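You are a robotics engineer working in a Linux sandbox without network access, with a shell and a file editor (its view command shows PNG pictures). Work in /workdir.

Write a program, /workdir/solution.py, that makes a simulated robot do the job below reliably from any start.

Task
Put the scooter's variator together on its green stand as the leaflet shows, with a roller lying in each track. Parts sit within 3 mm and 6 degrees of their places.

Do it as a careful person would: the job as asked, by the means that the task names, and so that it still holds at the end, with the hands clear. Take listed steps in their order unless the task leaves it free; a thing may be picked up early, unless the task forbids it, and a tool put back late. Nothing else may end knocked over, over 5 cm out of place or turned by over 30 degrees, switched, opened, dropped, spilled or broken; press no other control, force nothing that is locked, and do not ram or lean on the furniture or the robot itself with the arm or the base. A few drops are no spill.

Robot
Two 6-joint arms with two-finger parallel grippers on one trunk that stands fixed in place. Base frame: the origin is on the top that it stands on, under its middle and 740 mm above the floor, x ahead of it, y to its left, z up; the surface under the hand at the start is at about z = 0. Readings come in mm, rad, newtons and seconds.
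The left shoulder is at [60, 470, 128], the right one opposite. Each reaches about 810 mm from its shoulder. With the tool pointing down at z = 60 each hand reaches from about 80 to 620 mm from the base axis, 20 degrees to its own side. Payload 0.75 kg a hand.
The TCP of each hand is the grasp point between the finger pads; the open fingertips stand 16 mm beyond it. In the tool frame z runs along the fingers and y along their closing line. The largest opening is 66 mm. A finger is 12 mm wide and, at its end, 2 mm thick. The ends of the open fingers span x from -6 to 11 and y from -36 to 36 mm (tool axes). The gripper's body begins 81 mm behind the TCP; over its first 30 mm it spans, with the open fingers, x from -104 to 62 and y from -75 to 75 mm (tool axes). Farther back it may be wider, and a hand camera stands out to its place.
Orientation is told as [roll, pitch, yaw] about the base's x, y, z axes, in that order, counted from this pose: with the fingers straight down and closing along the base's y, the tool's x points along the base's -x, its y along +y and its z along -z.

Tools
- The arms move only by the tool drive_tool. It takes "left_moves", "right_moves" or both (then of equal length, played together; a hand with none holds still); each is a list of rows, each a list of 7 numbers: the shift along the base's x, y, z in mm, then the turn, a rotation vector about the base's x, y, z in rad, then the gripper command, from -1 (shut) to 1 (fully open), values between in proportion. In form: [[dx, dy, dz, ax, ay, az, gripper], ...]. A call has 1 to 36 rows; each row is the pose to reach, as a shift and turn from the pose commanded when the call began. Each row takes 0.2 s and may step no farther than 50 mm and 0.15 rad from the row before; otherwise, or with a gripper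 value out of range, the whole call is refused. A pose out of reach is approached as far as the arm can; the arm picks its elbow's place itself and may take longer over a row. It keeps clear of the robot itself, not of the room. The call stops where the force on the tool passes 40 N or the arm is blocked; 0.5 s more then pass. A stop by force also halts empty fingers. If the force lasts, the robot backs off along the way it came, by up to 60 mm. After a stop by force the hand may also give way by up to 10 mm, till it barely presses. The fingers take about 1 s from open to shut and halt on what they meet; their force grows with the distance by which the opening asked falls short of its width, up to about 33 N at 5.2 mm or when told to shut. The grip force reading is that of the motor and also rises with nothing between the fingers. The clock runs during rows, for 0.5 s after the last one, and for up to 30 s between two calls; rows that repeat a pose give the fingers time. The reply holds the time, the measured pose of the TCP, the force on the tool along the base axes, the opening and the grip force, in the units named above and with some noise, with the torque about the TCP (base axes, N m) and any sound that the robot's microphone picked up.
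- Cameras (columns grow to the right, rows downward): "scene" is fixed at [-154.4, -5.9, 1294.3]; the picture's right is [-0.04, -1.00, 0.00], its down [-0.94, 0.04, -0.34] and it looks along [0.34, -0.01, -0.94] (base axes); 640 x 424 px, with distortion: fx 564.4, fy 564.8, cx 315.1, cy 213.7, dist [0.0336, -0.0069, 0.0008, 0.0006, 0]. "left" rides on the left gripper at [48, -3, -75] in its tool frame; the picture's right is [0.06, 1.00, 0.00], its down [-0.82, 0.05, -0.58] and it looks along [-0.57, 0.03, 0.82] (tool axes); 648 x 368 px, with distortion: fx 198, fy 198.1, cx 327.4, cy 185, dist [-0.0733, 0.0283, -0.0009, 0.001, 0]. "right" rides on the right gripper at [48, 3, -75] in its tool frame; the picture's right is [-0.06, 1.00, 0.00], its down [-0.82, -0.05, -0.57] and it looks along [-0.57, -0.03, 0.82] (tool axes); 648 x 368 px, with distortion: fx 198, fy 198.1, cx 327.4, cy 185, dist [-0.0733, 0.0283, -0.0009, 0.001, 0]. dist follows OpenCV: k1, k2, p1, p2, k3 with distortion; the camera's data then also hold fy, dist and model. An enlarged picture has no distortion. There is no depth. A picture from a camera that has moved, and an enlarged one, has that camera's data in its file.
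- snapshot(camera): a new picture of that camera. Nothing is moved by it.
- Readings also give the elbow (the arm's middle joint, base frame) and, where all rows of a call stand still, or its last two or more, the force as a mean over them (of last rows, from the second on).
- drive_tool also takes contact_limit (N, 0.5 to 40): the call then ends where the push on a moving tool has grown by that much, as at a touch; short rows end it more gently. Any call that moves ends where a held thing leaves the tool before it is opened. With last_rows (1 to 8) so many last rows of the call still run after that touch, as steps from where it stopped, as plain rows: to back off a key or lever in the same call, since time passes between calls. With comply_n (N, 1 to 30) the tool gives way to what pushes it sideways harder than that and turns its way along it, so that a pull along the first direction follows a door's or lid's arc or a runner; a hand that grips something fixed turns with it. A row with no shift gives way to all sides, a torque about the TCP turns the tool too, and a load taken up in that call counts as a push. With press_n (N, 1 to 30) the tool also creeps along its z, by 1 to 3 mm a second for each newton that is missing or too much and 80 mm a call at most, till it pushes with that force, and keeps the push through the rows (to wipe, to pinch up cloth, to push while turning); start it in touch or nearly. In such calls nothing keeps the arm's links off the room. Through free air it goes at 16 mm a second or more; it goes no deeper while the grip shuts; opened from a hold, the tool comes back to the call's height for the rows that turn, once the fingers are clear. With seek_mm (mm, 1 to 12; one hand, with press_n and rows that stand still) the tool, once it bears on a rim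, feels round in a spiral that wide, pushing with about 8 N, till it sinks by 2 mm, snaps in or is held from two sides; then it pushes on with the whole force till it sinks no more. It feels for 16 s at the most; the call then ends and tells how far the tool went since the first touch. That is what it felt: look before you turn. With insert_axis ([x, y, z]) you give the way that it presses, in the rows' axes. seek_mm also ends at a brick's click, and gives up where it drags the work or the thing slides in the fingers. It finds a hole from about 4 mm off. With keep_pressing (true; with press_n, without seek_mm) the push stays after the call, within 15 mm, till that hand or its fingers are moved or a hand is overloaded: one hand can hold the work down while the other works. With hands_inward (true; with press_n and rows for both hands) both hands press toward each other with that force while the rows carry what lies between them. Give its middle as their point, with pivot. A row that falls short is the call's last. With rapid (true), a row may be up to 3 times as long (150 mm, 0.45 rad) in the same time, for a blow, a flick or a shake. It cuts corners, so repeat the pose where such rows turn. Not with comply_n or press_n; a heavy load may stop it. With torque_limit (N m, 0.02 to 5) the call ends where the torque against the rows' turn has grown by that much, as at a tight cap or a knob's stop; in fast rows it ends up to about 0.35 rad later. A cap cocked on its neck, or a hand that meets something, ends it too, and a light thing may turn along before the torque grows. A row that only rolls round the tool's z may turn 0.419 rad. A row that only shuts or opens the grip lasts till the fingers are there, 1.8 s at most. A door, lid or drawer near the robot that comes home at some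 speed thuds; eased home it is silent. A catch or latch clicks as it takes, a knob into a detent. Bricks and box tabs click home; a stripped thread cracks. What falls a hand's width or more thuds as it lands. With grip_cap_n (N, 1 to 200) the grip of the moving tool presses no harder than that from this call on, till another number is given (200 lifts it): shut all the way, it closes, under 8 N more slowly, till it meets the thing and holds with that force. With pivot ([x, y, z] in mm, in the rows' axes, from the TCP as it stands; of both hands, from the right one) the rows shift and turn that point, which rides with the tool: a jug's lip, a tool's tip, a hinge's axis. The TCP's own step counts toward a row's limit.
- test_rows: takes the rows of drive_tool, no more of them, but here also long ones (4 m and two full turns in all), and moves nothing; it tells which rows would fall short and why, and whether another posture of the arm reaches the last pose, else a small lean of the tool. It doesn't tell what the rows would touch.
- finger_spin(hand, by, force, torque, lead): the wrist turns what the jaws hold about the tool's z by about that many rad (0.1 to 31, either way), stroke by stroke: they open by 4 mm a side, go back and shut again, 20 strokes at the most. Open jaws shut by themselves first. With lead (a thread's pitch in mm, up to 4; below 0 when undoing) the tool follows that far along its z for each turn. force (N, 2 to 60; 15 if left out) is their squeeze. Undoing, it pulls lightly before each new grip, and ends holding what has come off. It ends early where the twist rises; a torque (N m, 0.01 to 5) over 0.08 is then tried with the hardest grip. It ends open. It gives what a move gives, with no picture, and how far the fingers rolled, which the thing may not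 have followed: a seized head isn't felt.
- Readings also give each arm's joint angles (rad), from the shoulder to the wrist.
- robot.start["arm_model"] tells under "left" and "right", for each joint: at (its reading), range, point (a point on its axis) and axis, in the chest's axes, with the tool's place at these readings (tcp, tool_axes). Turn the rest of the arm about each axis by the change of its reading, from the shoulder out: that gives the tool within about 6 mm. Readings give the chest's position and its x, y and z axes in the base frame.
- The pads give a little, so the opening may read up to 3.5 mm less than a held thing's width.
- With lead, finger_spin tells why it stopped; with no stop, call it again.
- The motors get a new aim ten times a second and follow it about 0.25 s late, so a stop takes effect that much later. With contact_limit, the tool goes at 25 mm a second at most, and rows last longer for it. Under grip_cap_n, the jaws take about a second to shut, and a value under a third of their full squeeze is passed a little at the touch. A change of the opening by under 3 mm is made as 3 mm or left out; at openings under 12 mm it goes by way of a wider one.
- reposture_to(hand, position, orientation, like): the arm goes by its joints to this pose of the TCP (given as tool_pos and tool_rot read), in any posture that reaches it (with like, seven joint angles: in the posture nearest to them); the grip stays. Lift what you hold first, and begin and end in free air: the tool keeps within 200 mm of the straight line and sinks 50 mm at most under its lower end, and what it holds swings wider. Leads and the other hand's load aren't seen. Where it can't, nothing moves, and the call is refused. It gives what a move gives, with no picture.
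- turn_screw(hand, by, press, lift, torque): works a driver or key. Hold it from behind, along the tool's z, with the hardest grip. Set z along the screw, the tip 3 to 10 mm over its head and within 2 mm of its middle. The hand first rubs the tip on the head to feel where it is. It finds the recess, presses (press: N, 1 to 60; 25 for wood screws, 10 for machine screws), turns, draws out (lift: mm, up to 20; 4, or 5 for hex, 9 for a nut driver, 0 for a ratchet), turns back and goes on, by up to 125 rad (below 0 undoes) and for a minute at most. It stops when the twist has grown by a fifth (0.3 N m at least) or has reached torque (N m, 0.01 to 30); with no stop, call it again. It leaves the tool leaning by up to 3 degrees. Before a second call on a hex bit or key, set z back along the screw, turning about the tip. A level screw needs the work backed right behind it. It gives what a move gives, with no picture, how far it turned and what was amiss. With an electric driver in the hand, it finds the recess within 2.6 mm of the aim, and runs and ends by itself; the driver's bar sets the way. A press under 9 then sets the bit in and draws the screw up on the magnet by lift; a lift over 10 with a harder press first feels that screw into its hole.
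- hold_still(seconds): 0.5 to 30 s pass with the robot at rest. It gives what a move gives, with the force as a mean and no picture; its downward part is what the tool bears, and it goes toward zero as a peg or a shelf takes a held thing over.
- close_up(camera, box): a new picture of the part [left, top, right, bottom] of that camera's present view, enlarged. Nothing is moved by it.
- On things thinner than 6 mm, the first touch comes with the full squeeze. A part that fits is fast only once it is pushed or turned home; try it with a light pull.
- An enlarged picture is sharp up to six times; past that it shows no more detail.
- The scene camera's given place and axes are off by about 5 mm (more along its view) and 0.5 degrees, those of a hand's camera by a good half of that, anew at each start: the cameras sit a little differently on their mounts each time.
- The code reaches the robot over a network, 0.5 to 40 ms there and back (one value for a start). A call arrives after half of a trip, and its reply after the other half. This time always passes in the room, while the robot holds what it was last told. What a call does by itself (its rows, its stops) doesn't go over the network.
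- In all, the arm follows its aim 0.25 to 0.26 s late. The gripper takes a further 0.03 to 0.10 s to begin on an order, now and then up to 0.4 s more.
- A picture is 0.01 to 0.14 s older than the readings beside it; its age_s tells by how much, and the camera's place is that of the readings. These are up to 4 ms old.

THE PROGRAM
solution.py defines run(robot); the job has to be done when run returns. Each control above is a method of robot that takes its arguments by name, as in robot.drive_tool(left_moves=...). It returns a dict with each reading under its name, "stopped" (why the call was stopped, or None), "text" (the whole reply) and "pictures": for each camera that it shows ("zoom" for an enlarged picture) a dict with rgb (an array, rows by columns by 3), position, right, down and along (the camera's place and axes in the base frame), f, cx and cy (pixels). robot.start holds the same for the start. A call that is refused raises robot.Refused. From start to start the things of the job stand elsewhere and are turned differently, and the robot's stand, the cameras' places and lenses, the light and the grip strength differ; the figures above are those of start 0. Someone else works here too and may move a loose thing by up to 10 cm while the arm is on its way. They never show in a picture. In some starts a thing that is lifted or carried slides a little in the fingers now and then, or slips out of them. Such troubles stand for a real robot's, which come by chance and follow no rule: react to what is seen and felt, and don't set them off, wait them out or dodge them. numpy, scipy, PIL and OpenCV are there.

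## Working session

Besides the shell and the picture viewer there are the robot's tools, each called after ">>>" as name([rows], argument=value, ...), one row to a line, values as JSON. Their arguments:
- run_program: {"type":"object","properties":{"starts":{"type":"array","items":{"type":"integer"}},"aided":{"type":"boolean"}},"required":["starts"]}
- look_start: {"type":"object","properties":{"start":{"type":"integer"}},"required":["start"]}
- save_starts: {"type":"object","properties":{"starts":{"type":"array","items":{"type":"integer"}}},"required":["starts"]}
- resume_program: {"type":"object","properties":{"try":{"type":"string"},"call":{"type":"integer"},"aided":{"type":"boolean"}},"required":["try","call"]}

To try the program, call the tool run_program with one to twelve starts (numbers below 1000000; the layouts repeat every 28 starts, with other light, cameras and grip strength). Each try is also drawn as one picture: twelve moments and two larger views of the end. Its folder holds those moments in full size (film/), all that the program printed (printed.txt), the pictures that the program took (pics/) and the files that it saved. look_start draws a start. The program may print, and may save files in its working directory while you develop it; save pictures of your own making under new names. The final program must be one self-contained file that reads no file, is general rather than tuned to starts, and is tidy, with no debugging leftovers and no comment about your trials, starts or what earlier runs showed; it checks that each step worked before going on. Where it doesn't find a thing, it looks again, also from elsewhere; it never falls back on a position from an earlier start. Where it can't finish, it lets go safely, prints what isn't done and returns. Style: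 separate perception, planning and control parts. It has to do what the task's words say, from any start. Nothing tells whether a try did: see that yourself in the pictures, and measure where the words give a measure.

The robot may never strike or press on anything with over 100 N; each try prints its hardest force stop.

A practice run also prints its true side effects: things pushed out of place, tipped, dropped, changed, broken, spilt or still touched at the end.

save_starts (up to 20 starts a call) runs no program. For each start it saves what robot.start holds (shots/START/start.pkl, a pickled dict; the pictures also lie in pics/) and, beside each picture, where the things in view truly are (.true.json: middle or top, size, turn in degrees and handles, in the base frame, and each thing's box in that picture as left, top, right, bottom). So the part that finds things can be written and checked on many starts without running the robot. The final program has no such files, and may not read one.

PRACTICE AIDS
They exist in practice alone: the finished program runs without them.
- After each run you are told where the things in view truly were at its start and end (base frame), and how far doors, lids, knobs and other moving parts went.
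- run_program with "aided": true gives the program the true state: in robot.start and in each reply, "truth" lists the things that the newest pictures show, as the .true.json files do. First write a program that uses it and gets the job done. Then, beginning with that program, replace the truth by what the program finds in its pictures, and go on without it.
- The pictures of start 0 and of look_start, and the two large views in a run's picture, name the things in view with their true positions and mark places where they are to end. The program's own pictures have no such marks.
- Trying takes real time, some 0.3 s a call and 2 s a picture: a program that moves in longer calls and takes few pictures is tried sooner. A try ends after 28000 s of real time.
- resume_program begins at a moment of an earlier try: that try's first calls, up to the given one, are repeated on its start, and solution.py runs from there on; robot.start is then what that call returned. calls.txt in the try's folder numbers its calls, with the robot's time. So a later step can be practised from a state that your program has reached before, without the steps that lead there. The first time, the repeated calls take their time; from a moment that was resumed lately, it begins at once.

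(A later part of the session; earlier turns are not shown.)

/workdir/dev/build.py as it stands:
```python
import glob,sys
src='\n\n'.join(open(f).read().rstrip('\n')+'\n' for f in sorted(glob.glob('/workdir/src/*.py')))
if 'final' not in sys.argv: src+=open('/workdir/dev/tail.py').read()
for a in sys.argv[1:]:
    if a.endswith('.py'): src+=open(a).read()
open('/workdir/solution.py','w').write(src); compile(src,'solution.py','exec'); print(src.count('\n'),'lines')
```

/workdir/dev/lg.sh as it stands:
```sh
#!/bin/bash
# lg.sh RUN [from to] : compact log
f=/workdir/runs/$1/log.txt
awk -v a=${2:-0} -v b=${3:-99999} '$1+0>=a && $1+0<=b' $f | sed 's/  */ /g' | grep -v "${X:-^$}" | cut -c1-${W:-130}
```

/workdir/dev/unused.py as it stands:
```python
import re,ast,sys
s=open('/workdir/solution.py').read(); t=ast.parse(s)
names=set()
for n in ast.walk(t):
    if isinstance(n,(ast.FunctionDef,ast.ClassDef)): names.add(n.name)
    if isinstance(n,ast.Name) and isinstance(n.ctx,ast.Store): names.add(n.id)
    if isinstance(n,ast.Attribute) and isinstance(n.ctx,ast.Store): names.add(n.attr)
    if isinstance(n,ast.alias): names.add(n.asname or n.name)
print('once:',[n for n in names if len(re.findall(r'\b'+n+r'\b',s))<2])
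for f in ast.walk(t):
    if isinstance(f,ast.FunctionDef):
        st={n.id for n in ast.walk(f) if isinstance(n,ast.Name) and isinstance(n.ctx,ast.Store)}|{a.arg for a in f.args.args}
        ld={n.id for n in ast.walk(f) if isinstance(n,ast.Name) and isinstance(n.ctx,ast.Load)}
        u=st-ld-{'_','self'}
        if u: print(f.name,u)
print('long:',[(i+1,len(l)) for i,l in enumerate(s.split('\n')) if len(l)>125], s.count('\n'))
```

```bash
cd /workdir && cat dev/tail.py && cat dev/t_final.py
```

```text
# ================= DEV TAIL =================
import time as _t, pickle as _p, traceback as _tb, sys as _sys
np.set_printoptions(precision=2, suppress=True, linewidth=220)
_LOG = {'t0': _t.time(), 'n': 0, 'time': 0, 'rec': []}
def _log(*a):
    with open('log.txt', 'a') as f: f.write('%3d %5.0f ' % (_LOG['n'], _LOG['time']) + ' '.join(str(x) for x in a) + '\n')
class _Spy:
    def __init__(s, r): s._r = r; s.start = r.start; s.Refused = r.Refused
    def __getattr__(s, n):
        f = getattr(s._r, n)
        def g(**k):
            _LOG['n'] += 1
            r = f(**k)
            _LOG['time'] = r.get('time_s', _LOG['time']); _LOG['last'] = r
            if r.get('stopped'): _log('STOPPED', r['stopped'])
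            if n != 'test_rows' and 'out of reach' in r.get('text', ''): _log('SHORT', [k for k in r if 'reach' in k], r['text'].split('out of reach')[-1][:130])
            if n == 'test_rows' and 'every row is in reach' not in r['text']: _log('test_rows', r['text'].split('(')[-1][:90].replace('\n', ' | '))
            snd = [l for l in r.get('text', '').split('\n') if 'sound' in l.lower() or 'heard' in l.lower()]
            if snd: _log('SOUND', snd)
            return r
        return g
def _vw(v): return dict(n=v.n, pose=v.pose, f=v.f, centre=v.centre, dist=v.dist, width=v.width, hic=v.covers[0][1])
def _wrap(owner, name, after):
    f = getattr(owner, name) if isinstance(owner, type) else owner[name]
    def g(*a, **k):
        r = f(*a, **k); after(r, *a, **k); return r
    setattr(owner, name, g) if isinstance(owner, type) else owner.__setitem__(name, g)
def _f(v, n=1): return '(' + ','.join('%.*f' % (n, x) for x in v) + ')'
def _d(a): return np.degrees(a)
def _parts(o): return [(next((k for k, m in MESHES.items() if m is b[0]), 'pulley'), b[1]) for b in o]
def _look(v, arm, *a): v.n = _LOG['n']; v.width = arm.width; _LOG['view'] = v
_wrap(Arm, 'look', _look)
def _rec(r, v, kind, spot, scene, known=None):
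    _LOG['rec'].append(dict(op='rec', view=_vw(v), kind=kind, spot=spot, known=known, out=r and r.pose, others=_parts(scene.bodies())))
    _log('rec' if known is None else 'hov', kind, _f(spot, 0), '->', None if r is None else (_f(r.pose[:3, 3]) + ' z' + _f(r.pose[:3, 2]) + ' yaw %.0f' % _d(heading(r.pose[:, 0]))), 'fit %.2f %d col %.2f' % _LOG['fit'])
_wrap(globals(), 'recognise', _rec)
_wrap(globals(), 'is_part', lambda r, c, fit: _LOG.__setitem__('fit', (fit.score, fit.count, c) if fit else (0, 0, 0)))
def _held(r, v, kind, hand, exp, others, rad):
    _LOG['rec'].append(dict(op='held', view=_vw(v), kind=kind, hand=hand, exp=exp, out=None if r is None else hand @ r))
    _log('held' + '@' * bool(others), kind, None if r is None else ('d' + _f(r[:3, 3] - exp[:3, 3]) + ' turn' + _f(_d(rotvec(r @ inv(exp))))), 'w', v.width, 'best %.2f' % max(_LOG['m'][-(2 if kind == 'roller' else 6):]))
_wrap(globals(), 'find_held', _held)
_wrap(globals(), 'match', lambda r, *a, **k: (_LOG.setdefault('m', []).append(r.score), _LOG.__setitem__('mf', r), _LOG.setdefault('mfs', []).append(r)))
def _seated(r, v, seat, others):
    f = max(_LOG['mfs'][-2:], key=lambda f: f.score); _LOG['rec'].append(dict(op='seat', view=_vw(v), kind=seat.kind, seat=seat.pose, out=f.pose, ok=r, others=_parts(others)))
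    _log('seat', seat.kind, r, _f(pose_step(inv(seat.pose) @ f.pose)[3:]), _f(_d(rotvec(inv(seat.pose) @ f.pose))), 'best %.2f n %d' % (f.score, f.count))
_wrap(globals(), 'is_seated', _seated)
def _stray(r, v, kind, spot, scene, known=None):
    _LOG['rec'].append(dict(op='stray', view=_vw(v), kind=kind, spot=spot, known=known, out=r and r.pose, others=_parts(scene.bodies()), seated=set(scene.seated)))
    _log('stray' if known is None else 'hovstray', kind, _f(spot, 0), '->', None if r is None else (_f(r.pose[:3, 3]) + ' z' + _f(r.pose[:3, 2])), 'fit %.2f %d col %.2f' % _LOG['fit'])
_wrap(globals(), 'find_stray', _stray)
def _again(r, v, part, scene):
    if on_pulley(part.pose[:3, 3]): _LOG['fit'] = (_LOG['refit'].score, _LOG['refit'].count, 0); _stray(r, v, part.kind, part.pose[:3, 3], scene, part.pose)
_wrap(globals(), 'find_again', _again); _wrap(globals(), 'refit', lambda r, *a: _LOG.__setitem__('refit', r))
def _leaf(r, v): _LOG['rec'].append(dict(op='leaf', view=_vw(v), out=r)); _log('leaflet', None if r is None else (r[:2, 3], _d(rotvec(r))[2]))
_wrap(globals(), 'find_leaflet', _leaf)
_wrap(globals(), 'find_fingers', lambda r, *a: _log('fingers %.2f' % r.score, inv(r.pose)[:3, 3]))
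def _sight(r, job, arm, v, fit):
    _LOG['rec'].append(dict(op='sight', view=_vw(v), kind='pulley', out=fit.pose))
    res = job.calibration.misfit(*job.calibration.sightings[-1])[0] * Calibration.NOISE if r else None
    _log('sight', arm.side, r, '%.2f %d' % (fit.score, fit.count), 'miss', apply(fit.pose, [0, 0, 60]) - [0, 0, 60], _d(rotvec(fit.pose)), 'left', None if res is None else res[3:], 'all', _f([np.linalg.norm(job.calibration.misfit(*s)[0]) for s in job.calibration.sightings]))
_wrap(Scout, 'take_sighting', _sight)
def _fp(r, job, arm):
    f = _LOG['mf']; _LOG['rec'].append(dict(op='sight', view=_vw(_LOG['view']), kind='pulley', out=f.pose))
    _log(' pulley', _f(job.scene.pulley[:3, 3]), '%.1f' % _d(heading(job.scene.pulley[:, 0])), '%.2f %d' % (f.score, f.count))
_wrap(Scout, 'follow_pulley', _fp)
def _plan(r, job, part, seat, *a):
    p = r[0]; _log('PLAN', part.kind, p.arm.side, 'lean %.0f open %.0f cost %.2f' % (_d(p.grasp.lean), p.grasp.opening, p.grasp.cost), 'tips', _f(p.grasp.hand[:3, 3], 0), 'spot', p.spot is not None and _f(p.spot, 0), 'way', len(r[1]))
_wrap(Job, 'choose_plan', _plan)
_wrap(Arm, 'come_down', lambda r, arm, *g: _log(' down', _f(arm.hand()[:3, 3] - g[-1][:3, 3]), 'bias', _f(arm.bias * 1000, 0)))
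def _st(name): return lambda r, arm, g, p, *a: _log(' ' + name, _f(apply(arm.hand(), p) - apply(g, p)), 'z %.1f' % arm.hand()[2, 3], 'F', _f(_LOG['last'][arm.side + '_force'], 0))
_wrap(Arm, 'align', lambda r, arm, g, p, tol, over=0: _log(' align', _f(arm.miss(g, p, arm.dipped(arm.height_over(g, p) * (over > 0)))), '%.1f' % arm.height_over(g, p), _f(_d(rotvec(arm.hand() @ inv(g))))))
_wrap(Arm, 'trim', lambda r, arm, g, p, q: _log(' trim', _f(arm.miss(g, p, np.r_[q[:3], arm.q[3:]]), 2)))
_wrap(Arm, 'lower', _st('lower')); _wrap(Arm, 'dip', _st('dip'))
def _sw(r, arm, q, swing, pace, count):
    if pace < 3: _log(' SWAY', swing, 'z %.1f' % arm.hand()[2, 3], _f((arm.hand() - arm.hand(q))[:3, 3]))
_wrap(Arm, 'sway', _sw)
_wrap(Job, 'push_home', lambda r, job, arm, seat, rel: _log(' HOME', seat.kind, r))
_wrap(Arm, 'send', lambda r, arm, c: _LOG.setdefault('sends', []).append((_LOG['n'], arm.side, np.array(c), arm.q, arm.bias.copy(), np.r_[_LOG['last'][arm.side + '_moment'], _LOG['last'][arm.side + '_force']])))
_wrap(Arm, 'grip', lambda r, arm, o: _log(' grip %.1f -> %.1f' % (o, arm.width)))
_print = print
def print(*a): _log('PRINT', *a); _print(*a)
_run = run
def run(robot):
    try: _run(_Spy(robot))
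    except Exception: _log(_tb.format_exc()); _print(_tb.format_exc()[-700:])
    _p.dump(_LOG['rec'], open('rec.pkl', 'wb')); _p.dump(_LOG.get('sends'), open('sends.pkl', 'wb')); _log('END real %.0f' % (_t.time() - _LOG['t0']))
# montage of the last look into the pulley before the plate is taken, for each try of a run (works without the dev log too)
from replay import *
ims=[]
for d in sorted(glob.glob('/workdir/runs/%s_start*'%sys.argv[1])):
    run=os.path.basename(d); P=pics(run)
    L=open(d+'/log.txt').read().split('\n')
    k=[i for i,l in enumerate(L) if 'PLAN plate' in l][0]
    n=[int(l.split()[0]) for l in L[:k] if ' pulley (' in l][-1]
    im=cv2.imread(P[n]); h,w=im.shape[:2]; im=im[:,w//2-h//2:w//2+h//2]
    im=cv2.resize(im,(300,300)); cv2.putText(im,d.split('start')[1],(4,20),0,.6,(0,255,255),2); ims.append(im)
while len(ims)%4: ims.append(np.zeros_like(ims[0]))
cv2.imwrite('/tmp/a.png',np.vstack([np.hstack(ims[i:i+4]) for i in range(0,len(ims),4)]))
```

```bash
cd /workdir && cp -r src backup/src_042 && cd dev && python t_final.py 042 && cd .. && grep -n "PRINT" runs/042_start310/log.txt && python dev/build.py final && python dev/unused.py; wc solution.py; cp solution.py backup/solution_final_042.py
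```

```text
167:180   237 PRINT Setback: the fingers missed a roller
196:207   280 PRINT Setback: a roller is not where it was
392:409   626 PRINT The variator is put together.
2022 lines
once: ['run']
long: [] 2022
  2022  12762 103555 solution.py
```

View /tmp/a.png

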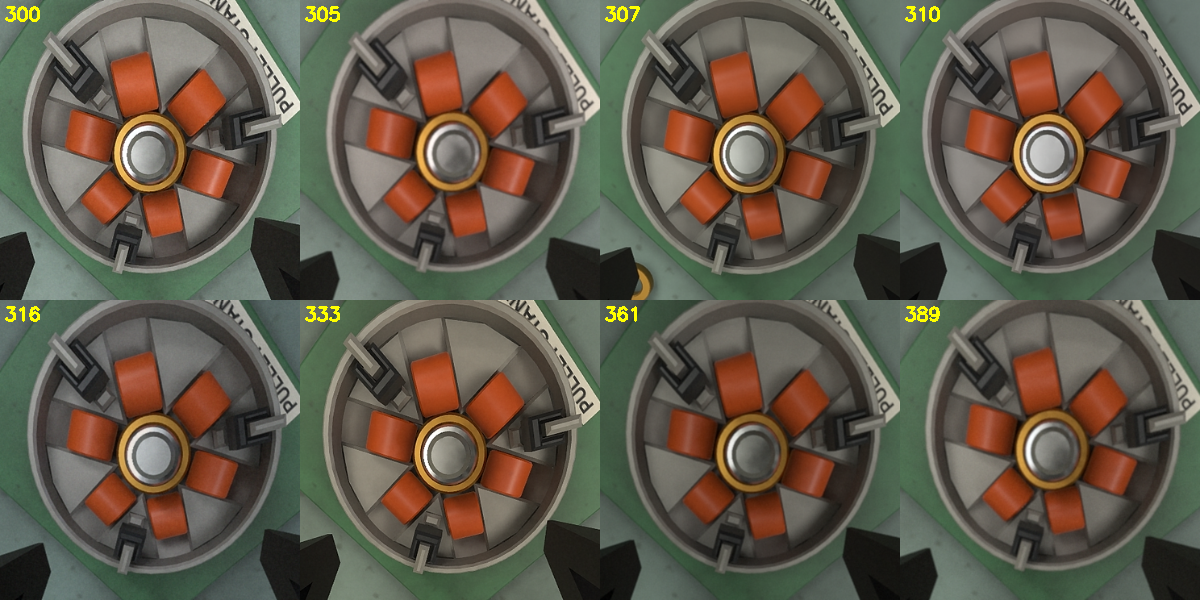

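```bash
cd /workdir && bash dev/lg.sh 042_start310 160 225
```

```text
160 207 down (-0.5,1.8,-0.4) bias (0,-3,3,1,-0,-2)
161 207 held roller d(0.0,-0.0,-0.1) turn(0.0,6.6,-0.1) w 12.9 best 0.86
162 207 pulley (-1.2,0.1,0.9) 0.2 0.80 311
163 210 trim (0.06,0.06,-0.04)
163 210 align (-0.0,-0.1,-0.0) 5.9 (0.0,-0.0,0.1)
164 212 dip (-0.2,-0.1,1.7) z 61.0 F (-2,-3,-3)
165 212 held@ roller d(0.0,0.0,-0.1) turn(-0.2,-0.2,-0.2) w 12.9 best 0.93
165 212 HOME roller True
166 213 grip 16.4 -> 16.9
168 214 pulley (-0.3,-0.2,1.0) 0.1 0.81 406
169 214 seat roller True (-0.7,0.1,-0.1) (-0.4,0.0,-5.4) best 0.83 n 382
170 214 PLAN roller right lean 40 open 25 cost 0.95 tips (-51,264,19) spot False way 1
171 219 down (-1.0,0.9,0.4) bias (0,-4,5,1,-1,1)
172 219 hov roller (-50,265,17) -> (-50.5,263.4,21.0) z(-0.7,0.7,0.0) yaw -146 fit 0.90 365 col 0.98
173 219 PLAN roller right lean 40 open 25 cost 0.83 tips (-52,262,23) spot False way 1
174 223 trim (-0.26,0.56,-0.05)
175 226 trim (-0.92,0.36,0.08)
176 229 trim (0.50,-0.20,-0.03)
177 232 trim (0.38,-0.62,-0.09)
177 232 align (0.0,-1.7,-0.1) 5.0 (0.5,1.1,0.2)
178 235 lower (-0.9,0.1,1.2) z 24.5 F (-1,-8,-2)
179 236 grip 0.0 -> 0.0
180 237 grip 25.0 -> 25.0
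180 237 PRINT Setback: the fingers missed a roller
183 239 PLAN roller right lean 40 open 25 cost 0.98 tips (-87,284,21) spot False way 1
184 243 down (1.9,0.1,1.3) bias (0,1,1,3,0,-1)
185 243 hov roller (-87,286,18) -> (-86.5,287.9,20.5) z(1.0,0.1,0.0) yaw -80 fit 0.93 599 col 0.99
185 243 PLAN roller right lean 40 open 25 cost 0.83 tips (-86,286,23) spot False way 1
186 247 down (-0.0,1.8,0.7) bias (0,-1,3,0,3,0)
187 250 trim (0.12,0.47,-0.02)
187 250 align (-0.4,-0.9,-0.0) 2.1 (0.1,-0.1,0.0)
188 253 lower (0.1,0.8,1.7) z 24.5 F (2,3,-2)
189 254 grip 0.0 -> 12.9
191 259 down (0.4,-2.2,-0.6) bias (0,-1,2,0,-0,0)
192 259 held roller d(2.6,-0.1,1.2) turn(1.1,-1.9,0.2) w 12.9 best 0.92
193 259 pulley (-0.5,-0.2,0.7) 0.1 0.79 404
194 261 down (-1.5,-0.5,0.3) bias (0,-0,1,0,-3,0)
195 261 held roller d(0.0,0.0,-0.1) turn(-0.1,-0.6,-0.1) w 12.9 best 0.90
196 261 pulley (-0.8,-0.1,0.8) 0.1 0.79 342
197 264 trim (-0.61,-0.65,-0.01)
198 267 trim (-0.52,-0.38,-0.00)
198 267 align (-0.4,-0.4,-0.0) 6.7 (0.2,-0.3,0.0)
199 270 dip (0.0,-0.4,0.3) z 59.5 F (-1,-3,-1)
200 270 held@ roller d(0.1,0.0,-0.1) turn(-0.0,-4.4,-0.0) w 12.9 best 0.96
200 270 HOME roller True
201 271 grip 16.4 -> 15.9
203 272 pulley (-0.3,-0.1,0.8) 0.1 0.78 439
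204 272 seat roller True (-0.5,0.8,0.5) (-0.3,-0.0,0.2) best 0.92 n 382
205 272 PLAN roller right lean -40 open 25 cost 1.22 tips (-52,262,23) spot False way 2
206 280 down (0.3,-0.3,0.3) bias (0,0,1,1,-1,-1)
207 280 hov roller (-51,263,21) -> None fit 0.13 341 col 0.00
207 280 stray roller (-51,263,21) -> None fit 0.47 145 col 0.00
207 280 PRINT Setback: a roller is not where it was
214 295 rec roller (-10,218,14) -> (-13.2,219.8,16.1) z(-0.7,0.7,-0.0) yaw -47 fit 0.74 485 col 0.99
216 299 PLAN roller right lean 30 open 25 cost 0.83 tips (-14,219,19) spot False way 1
217 304 down (0.6,2.0,0.8) bias (0,-3,5,2,-0,-1)
218 304 hov roller (-13,220,16) -> (-14.2,221.3,20.3) z(-0.7,0.7,0.0) yaw 127 fit 0.88 368 col 0.98
219 304 PLAN roller right lean 30 open 25 cost 0.58 tips (-15,220,23) spot False way 1
220 308 trim (-0.32,-1.65,-0.08)
221 311 trim (-0.10,-1.58,-0.13)
221 311 align (0.2,-1.0,-0.1) -3.8 (-1.4,-1.5,0.3)
222 314 lower (-0.4,0.1,-0.8) z 22.2 F (2,10,-1)
223 315 grip 0.0 -> 12.9
225 321 down (-1.8,-2.3,-0.8) bias (0,-1,2,3,0,-0)
```

```bash
cd /workdir && cat src/h_plans.py src/g_terrain.py
```

```text
# ----------------------------------------------------------------------------------------------
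# Planning: grasps, places to set a part down, and ways. Poses are the hand's, in the pulley's frame.
# ----------------------------------------------------------------------------------------------

HOVER = 24.

# A plan takes a part by `grasp` and carries it to `hover`, over a free `spot` or else over the seat.
Grasp = namedtuple('Grasp', 'hand width opening lean cost')
Plan = namedtuple('Plan', 'arm grasp hover spot')


def hand_axes(yaw, lean):
    """The hand pointing down, leaned so that its tips point along the yaw."""
    return rot_z(yaw) @ rot(-Y * lean) @ DOWN


def raised(place, by):
    return shift(z=by) @ place


def stands(kind, axes):
    """Whether a part lies on one of its ends, not on its side."""
    return kind == 'plate' or abs(axes[2, 2]) > 0.7


def turns_left(kind, axes):
    """How many quarter turns a part lacks of lying as it will in the pulley."""
    if kind == 'roller':
        return int(stands(kind, axes))
    return 2 * int(axes[2, 2] < 0 and kind in SPINS) if stands(kind, axes) else 1


def stance(part):
    """Axes of the part as it lies: z up, and x along its own z unless that stands upright."""
    axes, standing = part.pose[:3, :3], stands(*part)
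    along = axes[:, 0 if standing else 2]
    if part.kind == 'slide' or standing:
        k = 2 if standing else np.argmax(np.abs(axes[2, :2]))
        up = axes[:, k] * np.sign(axes[2, k])
    else:
        up = unit(Z - along * along[2])
    return np.c_[along, np.cross(up, along), up]


def grasps(part, for_seat):
    """The ways to take a part: those fit for seating it, or else all that hold it safely."""
    kind, frame, mesh = part.kind, stance(part), MESHES[part.kind]
    standing = stands(*part)
    yaws = range(0, 360, 15 if standing and kind != 'slide' else 90)
    leans = (0, 10, -10, 20, -20) + (30, -30, 40, -40, 45, -45, 50, -50) * (kind != 'plate')
    depths = {'collar': (1, -1.5), 'plate': (2.3,), 'slide': (1.5, -1.5)}.get(kind, (3.5, 1))
    if for_seat:
        yaws = {'roller': (90, 270), 'slide': (0, 180)}.get(kind, yaws)
        leans = leans if kind == 'roller' else (0,)
        depths = {'boss': (-2.5,), 'roller': (-3,), 'slide': (-1,)}.get(kind, depths[:1])
    anchors = [apply(part.pose, Z * 6.5 * (kind == 'plate'))]
    if kind == 'boss':
        anchors = [part.pose[:3, 3] + way * 9 for way in ([frame[:, 2]] if standing else [frame[:, 0], -frame[:, 0]])]
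    for yaw, lean in product(np.radians(yaws), np.radians(leans)):
        axes = frame @ hand_axes(yaw, lean)
        width = 22.9 if kind == 'plate' else np.ptp(mesh.vertices @ (part.pose[:3, :3].T @ axes[:, 1]))
        safe_depths = depths if kind in ('slide', 'collar') or abs(lean) > 0.5 else depths[:1]
        flat_faces = kind == 'slide' or abs(axes[:, 1] @ part.pose[:3, 2]) > 0.7
        play = (0, 3.5, -3.5, 6.5, -6.5) if not for_seat and (flat_faces or not standing) else (0,)
        for anchor, depth, aside, spare in product(anchors if width < 30 else [], safe_depths, play, (11, 6)):
            cost = (abs(lean) + 0.5 * (spare < 8) + 0.3 * (kind == 'slide' and width > 11.6)
                    + 0.2 * depths.index(depth) + 0.1 * abs(aside))
            tips = anchor + depth * axes[:, 2] + aside * np.cross(axes[:, 1], frame[:, 2])
            yield Grasp(pose(axes, tips), width, width + spare, lean, cost)


def pinches(part):
    """The ways to take a part that lies anyhow: by any two opposite sides, towards their upper end."""
    axes, points = part.pose[:3, :3], MESHES[part.kind].vertices @ part.pose[:3, :3].T
    top = axes[:, 2] * np.copysign(1, axes[2, 2])
    upper = {'slide': 3 * Z, 'collar': 2 * top, 'roller': 4 * top, 'boss': 12 * top * top[2]}[part.kind]
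    spins = np.radians(range(0, 360, 90 if part.kind == 'slide' else 10))
    lines = [(axes @ rot_z(spin) @ X, upper) for spin in spins] + [(way * top, 5 * Z) for way in (1, -1)]
    for (closing, anchor), lean, depth, spare in product(lines, np.radians(range(-30, 31, 15)), (6, 4, 2), (9, 6, 3.5)):
        width, ahead = np.ptp(points @ closing), rot(closing * lean) @ unit(closing * closing[2] - Z)
        if abs(closing[2]) < 0.65 and width < 30:
            hand = pose(np.c_[np.cross(closing, ahead), closing, ahead], part.pose[:3, 3] + anchor + depth * ahead)
            yield Grasp(hand, width, width + spare, 0, angle_between(ahead, -Z) + 1 / depth + 2 / spare)


def drawn_back(hand, by):
    """The hand raised in the plane of its pads, so that they keep clear of what lies between them."""
    return shift(*by * unit(Z - hand[:3, 1] * hand[2, 1])) @ hand


def off_mast(arm, hand):
    """The level shift, in the plane of the pads, that a hand needs before it may rise beside the mast's foot."""
    offset, along = (hand - arm.calibration.base)[:3, 3] * [1, 1, 0], unit(np.cross(hand[:3, 1], Z))
    return along * (along @ unit(offset)) * max(82 - np.linalg.norm(offset), 0)


def hover_for(arm, grasp):
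    """The hand's pose from which it goes down to a grasp."""
    return shift(*off_mast(arm, grasp.hand)) @ drawn_back(grasp.hand, HOVER)


def seatings(seat, held):
    """The poses of the hand that put a part, held in it at this pose, in its seat."""
    if seat.kind == 'roller':
        both = [hand_axes(heading(seat.pose[:, 0]) + flip, 0) for flip in (0, np.pi)]
        return [pose(axes, seat.pose[:3, 3] - axes @ held[:3, 3]) for axes in both]
    if held[2, 2] > 0:
        held = held @ UPSIDE_DOWN
    spins = SPINS.get(seat.kind, np.radians(range(0, 360, 30)))
    return [seat.pose @ pose(rot_z(spin)) @ inv(held) for spin in spins]


def strain(arm, hand):
    """How awkward a pose is to work at and to lift from; None if it is out of reach or the wrist too straight."""
    q, lifted = arm.joints_for(hand), arm.joints_for(raised(hand, HOVER + 15))
    if q is None or lifted is None or min(q[4], lifted[4]) < 0.4:
        return None
    return 0.04 * q[5] ** 2 + 0.1 * q[3] ** 2 + max(0.7 - q[4], 0) + max(1 - q[2], 0) + 0.05 * np.abs(q - arm.q).sum()


class Planner:
    """Plans the next move of one part among the others; after `failures` with it, in other ways."""

    def __init__(self, arms, terrain, part, failures=0):
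        self.arms, self.terrain, self.part, self.failures = arms, terrain, part, failures
        self.spots, self.astray = {}, on_pulley(part.pose[:3, 3])
        lowest = apply(part.pose, MESHES[part.kind].vertices)[:, 2].min()
        self.sunk = np.clip(min(terrain.height[terrain.cell(part.pose[:3, 3])], BOARD_TOP) - lowest, 0, 9)

    def has_room(self, hand, opening, least=0):
        points, rooms = hand_points(round(opening))
        return self.terrain.headroom(apply(hand, points), np.maximum(rooms, least)).min() > 0

    def reachable_grasps(self, arm, for_seat):
        options = pinches(self.part) if self.astray and self.part.kind != 'plate' else grasps(self.part, for_seat)
        rated = [(strain(arm, grasp.hand), grasp) for grasp in options
                 if self.has_room(drawn_back(grasp.hand, self.sunk + HOVER * self.astray), grasp.opening + 8 * self.astray)]
        whims = np.random.default_rng(self.failures).uniform(0, 0.5 * self.failures, len(rated))
        return sorted((grasp._replace(cost=grasp.cost + cost + whim + self.crowding(grasp))
                       for (cost, grasp), whim in zip(rated, whims) if cost is not None), key=lambda grasp: grasp.cost)

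    def crowding(self, grasp):
        """How tight a grasp is. In the pulley the fingers may have to brush past things."""
        if not self.astray:
            return 0.7 * (not self.has_room(raised(grasp.hand, self.sunk + 2.2), grasp.opening, 3))
        points = apply(grasp.hand, hand_points(round(grasp.opening))[0])
        return sum(weight * np.clip(-self.terrain.headroom(points, room), 0, 3).sum()
                   for room, weight in enumerate((0.15, 0.04, 0.02)))

    def plans(self, seat):
        """Plans that bring the part nearer to its seat, or out of the pulley if it is astray there; the best first."""
        lacking = 0 if self.astray else turns_left(self.part.kind, self.part.pose)
        direct = () if lacking or self.astray else islice(self.seating_plans(seat), 10)
        if self.failures < 2:
            yield from direct
        options = [(arm, grasp) for arm in self.arms for grasp in self.reachable_grasps(arm, False)]
        for turning, handy in ((True, True), (True, False), (False, True)) if lacking else ((False, True),):
            rated = [(grasp.cost + (grasp.lean - turn) ** 2 * turning + grasp.lean ** 2 * turning
                      + 0.15 * self.arms.index(arm), turn, arm, grasp)
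                     for arm, grasp in options for turn in ((-np.pi / 2, np.pi / 2) if turning else (0,))
                     if not turning or self.helps(grasp, turn, lacking)]
            for _, turn, arm, grasp in sorted(rated, key=lambda entry: entry[0]):
                spots = [spot for spot in self.free_spots(arm, handy)
                         if turning or np.linalg.norm(spot - self.part.pose[:3, 3]) > 50]
                end = self.set_down(arm, inv(grasp.hand) @ self.part.pose, grasp.lean - turn, grasp.opening, spots)
                if end:
                    yield Plan(arm, grasp, raised(end[0], 10), end[1])
        yield from direct

    def seating_plans(self, seat):
        arm, clear = self.arms[0], SHAFT_TOP + 12 - apply(seat.pose, MESHES[seat.kind].vertices)[:, 2].min()
        for grasp in self.reachable_grasps(arm, True):
            rated = [(strain(arm, raised(hand, seat.entry)), hand)
                     for hand in seatings(seat, inv(grasp.hand) @ self.part.pose)]
            rated = [entry for entry in rated if entry[0] is not None]
            if rated:
                yield Plan(arm, grasp, raised(min(rated, key=lambda entry: entry[0])[1], clear), None)

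    def helps(self, grasp, turn, lacking):
        """Whether this quarter turn about the closing line sets the part more nearly right, fingers on top."""
        after = pose(hand_axes(0, grasp.lean - turn)) @ inv(grasp.hand) @ self.part.pose
        return (abs(grasp.lean - turn) < 0.9 and turns_left(self.part.kind, after) < lacking
                and (self.part.kind != 'boss' or after[2, 3] < 0))

    def free_spots(self, arm, handy):
        """Bare places that this arm reaches, and the seating arm too if they are to be `handy`."""
        if (arm, handy) not in self.spots:
            shoulders = [a.shoulder() for a in ((arm, self.arms[0]) if handy else (arm,))]
            rated = []
            for x, y in product(range(130, 460, 12), range(-330, 330, 12)):
                spot = apply(arm.calibration.base, [x, y, 0])
                farthest = max(np.linalg.norm((spot - shoulder)[:2]) for shoulder in shoulders)
                floor = self.terrain.level_floor(spot, RADII[self.part.kind] + 8) if farthest < 560 else None
                if floor is not None:
                    crowded = sum(self.terrain.level_floor(spot, radius) is None for radius in (28, 36, 44))
                    cost = max(farthest - 500, 0) + 15 * crowded + 0.15 * np.linalg.norm(spot) + max(200 - x, 0)
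                    rated.append((cost, np.r_[spot[:2], floor]))
            self.spots[arm, handy] = [spot for _, spot in sorted(rated, key=lambda entry: entry[0])][:60]
        return self.spots[arm, handy]

    def trouble_ahead(self, place):
        """How awkward the seating arm will find it to stand the part up, if it is left lying on its side like this."""
        if stands(self.part.kind, place) or self.part.kind == 'roller':
            return 0
        tops = [place[:3, 2]] if self.part.kind == 'slide' else [place[:3, 2], -place[:3, 2]]
        hands = [pose(hand_axes(heading(-way * top), way * 0.75), place[:3, 3]) for top in tops for way in (1, -1)]
        strains = [strain(self.arms[0], hand) for hand in hands if self.has_room(raised(hand, 4), 23)]
        return min(filter(None, strains), default=9)

    def set_down(self, arm, held, lean, opening, spots, drop=0.):
        """The hand's pose that sets the part down with this lean and the free spot for it, or None."""
        rated = []
        for spot in spots:
            for yaw in heading(spot - arm.shoulder()) + np.radians(range(0, 360, 30)):
                hand = resting(self.part.kind, held, hand_axes(yaw, lean), spot + drop * Z)
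                cost = strain(arm, hand) if self.has_room(hand, opening) else None
                if cost is not None:
                    rated.append((cost + self.trouble_ahead(hand @ held), hand, spot))
            if any(cost < 9 for cost, *_ in rated):
                break
        return min(rated, key=lambda entry: entry[0])[1:] if rated else None


def resting(kind, held, axes, spot):
    """The hand's pose, with about these axes, in which the held part rests squarely on a spot."""
    axes = swing(stance(Part(kind, pose(axes) @ held))[:, 2], Z) @ axes
    part = pose(axes) @ held
    lowest = apply(part, MESHES[kind].vertices)[:, 2].min()
    return pose(axes, spot - np.r_[part[:2, 3], lowest])


def route(arm, terrain, start, goal, opening, load=()):
    """Poses to pass on the way to a goal so that the hand and its load stay clear; None if there are none."""
    if arm.joints_for(goal) is None:
        return None
    points = np.vstack([hand_points(opening)[0]] + [apply(part.pose, MESHES[part.kind].vertices[::3]) for part in load])

    def at_least(place, height):
        return raised(place, max(height - place[2, 3], 0))

    def is_clear(way):
        joints = [arm.q if np.allclose(place, arm.hand()) else arm.joints_for(place) for place in way]
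        if any(q is None for q in joints):
            return False
        path = np.array([joints[0]] + [q for a, b in zip(joints, joints[1:]) for q in arm.line(a, b)])
        hands = [arm.hand(a + (b - a) * t) for a, b in zip(path, path[1:]) for t in (0.3, 0.7, 1)]
        return all(terrain.headroom(apply(hand, points), len(ROOMS) - 1).min() > 4 for hand in hands)
    heights = sorted(product((0, 55, 75, 105, 140, 180), repeat=2), key=lambda pair: sum(pair) + abs(pair[0] - pair[1]) / 3)
    for vias in ([], [pose(end[:3, :3], arm.hub()) for end in (start, goal)]):
        tried = set()
        for pair in heights:
            first, last = at_least(start, pair[0]), at_least(goal, pair[1])
            if (first[2, 3], last[2, 3]) not in tried and is_clear([first, *vias, last]):
                return [first] * int(first[2, 3] > start[2, 3]) + [*vias, last] + [goal] * int(last[2, 3] > goal[2, 3])
            tried.add((first[2, 3], last[2, 3]))
    return None


def vantage(arm, target, distance, yaw, slant, off=10):
    """The hand's pose whose camera sees a target from this far and this slant, `off` degrees beside its tips' way."""
    yaw, slant, off = np.radians([yaw, slant, off])
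    axes = hand_axes(yaw, slant - off)
    camera = np.asarray(target) - distance * hand_axes(yaw, slant)[:, 2]
    return pose(axes, camera - axes @ inv(arm.hand_in_camera)[:3, 3])
# ----------------------------------------------------------------------------------------------
# Planning: the room that the hand needs and the room that there is
# ----------------------------------------------------------------------------------------------

ROOMS = np.array([0, 1, 2, 5, 10])


@cache
def hand_points(opening):
    """Points on the hand, in its own frame, and for each the index of the room that it needs."""
    points = [[x, side * (opening / 2 + y), -back]
              for back in (0, 3, 6, 10, 14, 19, 25, 32, 40, 49, 59, 70, 81) for side in (-1, 1)
              for x in np.linspace(-5 - 0.367 * back, 5 + 0.226 * back, 5) for y in (0.1 * back, 1.5 + 0.366 * back)]
    for backs, xs, ys in (((92, 127), (-25, 25), (-75, 75)), ((86, 125), (35, 62), (-24, 24)),
                          ((104, 145), (-107, -45), (-32, 32)), ((150, 220), (-40, 40), (-40, 40))):
        points += [[x, y, -back] for back in backs for x in np.linspace(*xs, 4) for y in np.linspace(*ys, 9)]
    points = np.array(points)
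    return points, 2 + np.digitize(-points[:, 2], [22, 75])


class Terrain:
    """A map of how high things stand, one cell a millimetre, widened by each of the ROOMS."""

    CORNER, SIZE = np.array([-480, -640]), (860, 1440)

    def __init__(self, base, scene, without=None):
        cells = np.moveaxis(np.indices(self.SIZE, np.float32), 0, -1) + self.CORNER.astype(np.float32)

        def distance(point):
            return np.hypot(cells[..., 0] - point[0], cells[..., 1] - point[1])
        height = (BOARD_TOP * on_board(cells)).astype(np.float32)
        for mesh, place in [(RAILS, np.eye(4)), *scene.bodies(without)]:
            height = np.maximum(height, self.tops(mesh, place))
        foot, half = (shift(165), 280) if scene.leaflet is None else (scene.leaflet, LEAFLET_WIDTH / 2 + 3)
        behind, beside = np.moveaxis((cells - foot[:2, 3]) @ foot[:2, :2], -1, 0)
        card = LEAFLET_SLOPE * (behind + 3) * (np.abs(beside) < half)
        to_mast, to_pole = distance(base[:3, 3]), distance(apply(base, -10 * X))
        mast = np.select([to_pole < 22, to_mast < 34, to_mast < 48], [2000, 98, 52])
        feet = [np.select([r < 70, r < 125], [200, 30]) for r in (distance(apply(base, [60, y, 0])) for y in (-470, 470))]
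        self.height = np.max([height, card, mast, *feet], axis=0).astype(np.float32)
        self.widened = np.array([cv2.dilate(self.height, cv2.getStructuringElement(cv2.MORPH_ELLIPSE, (2 * r + 1,) * 2))
                                 for r in ROOMS])
        # The robot lets nothing but the fingertips, and those only low down, come close to the mast's foot.
        self.widened[-2:] = np.maximum(self.widened[-2:], [55 * (to_mast < 58), 55 * (to_mast < 70)])

    def tops(self, mesh, place):
        corners = apply(place, mesh.vertices)[mesh.faces[mesh.normals @ place[2, :3] > 0.02]]
        height = np.zeros(self.SIZE, np.float32)
        for face in corners[np.argsort(corners[..., 2].max(1))]:
            cv2.fillConvexPoly(height, np.round(face[:, :2] - self.CORNER).astype(np.int32)[:, ::-1].copy(),
                               float(face[:, 2].max()))
        return height

    def cell(self, points):
        return tuple(np.clip(np.round(points[..., :2] - self.CORNER).astype(int), 0, np.array(self.SIZE) - 1).T)

    def headroom(self, points, rooms):
        """By how much each of these points clears what is under and beside it."""
        return points[:, 2] - self.widened[(rooms, *self.cell(points))] - 0.7 * ROOMS[rooms]

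    def level_floor(self, point, radius):
        """The floor's height if it is flat and bare this far round a point, else None."""
        i, j = self.cell(point)
        patch = self.height[i - radius:i + radius + 1, j - radius:j + radius + 1]
        return float(patch.max()) if patch.size and np.ptp(patch) < 0.1 and patch.max() < BOARD_TOP + 1 else None
```

```bash
cd /workdir && python dev/build.py
```

```text
2110 lines
```

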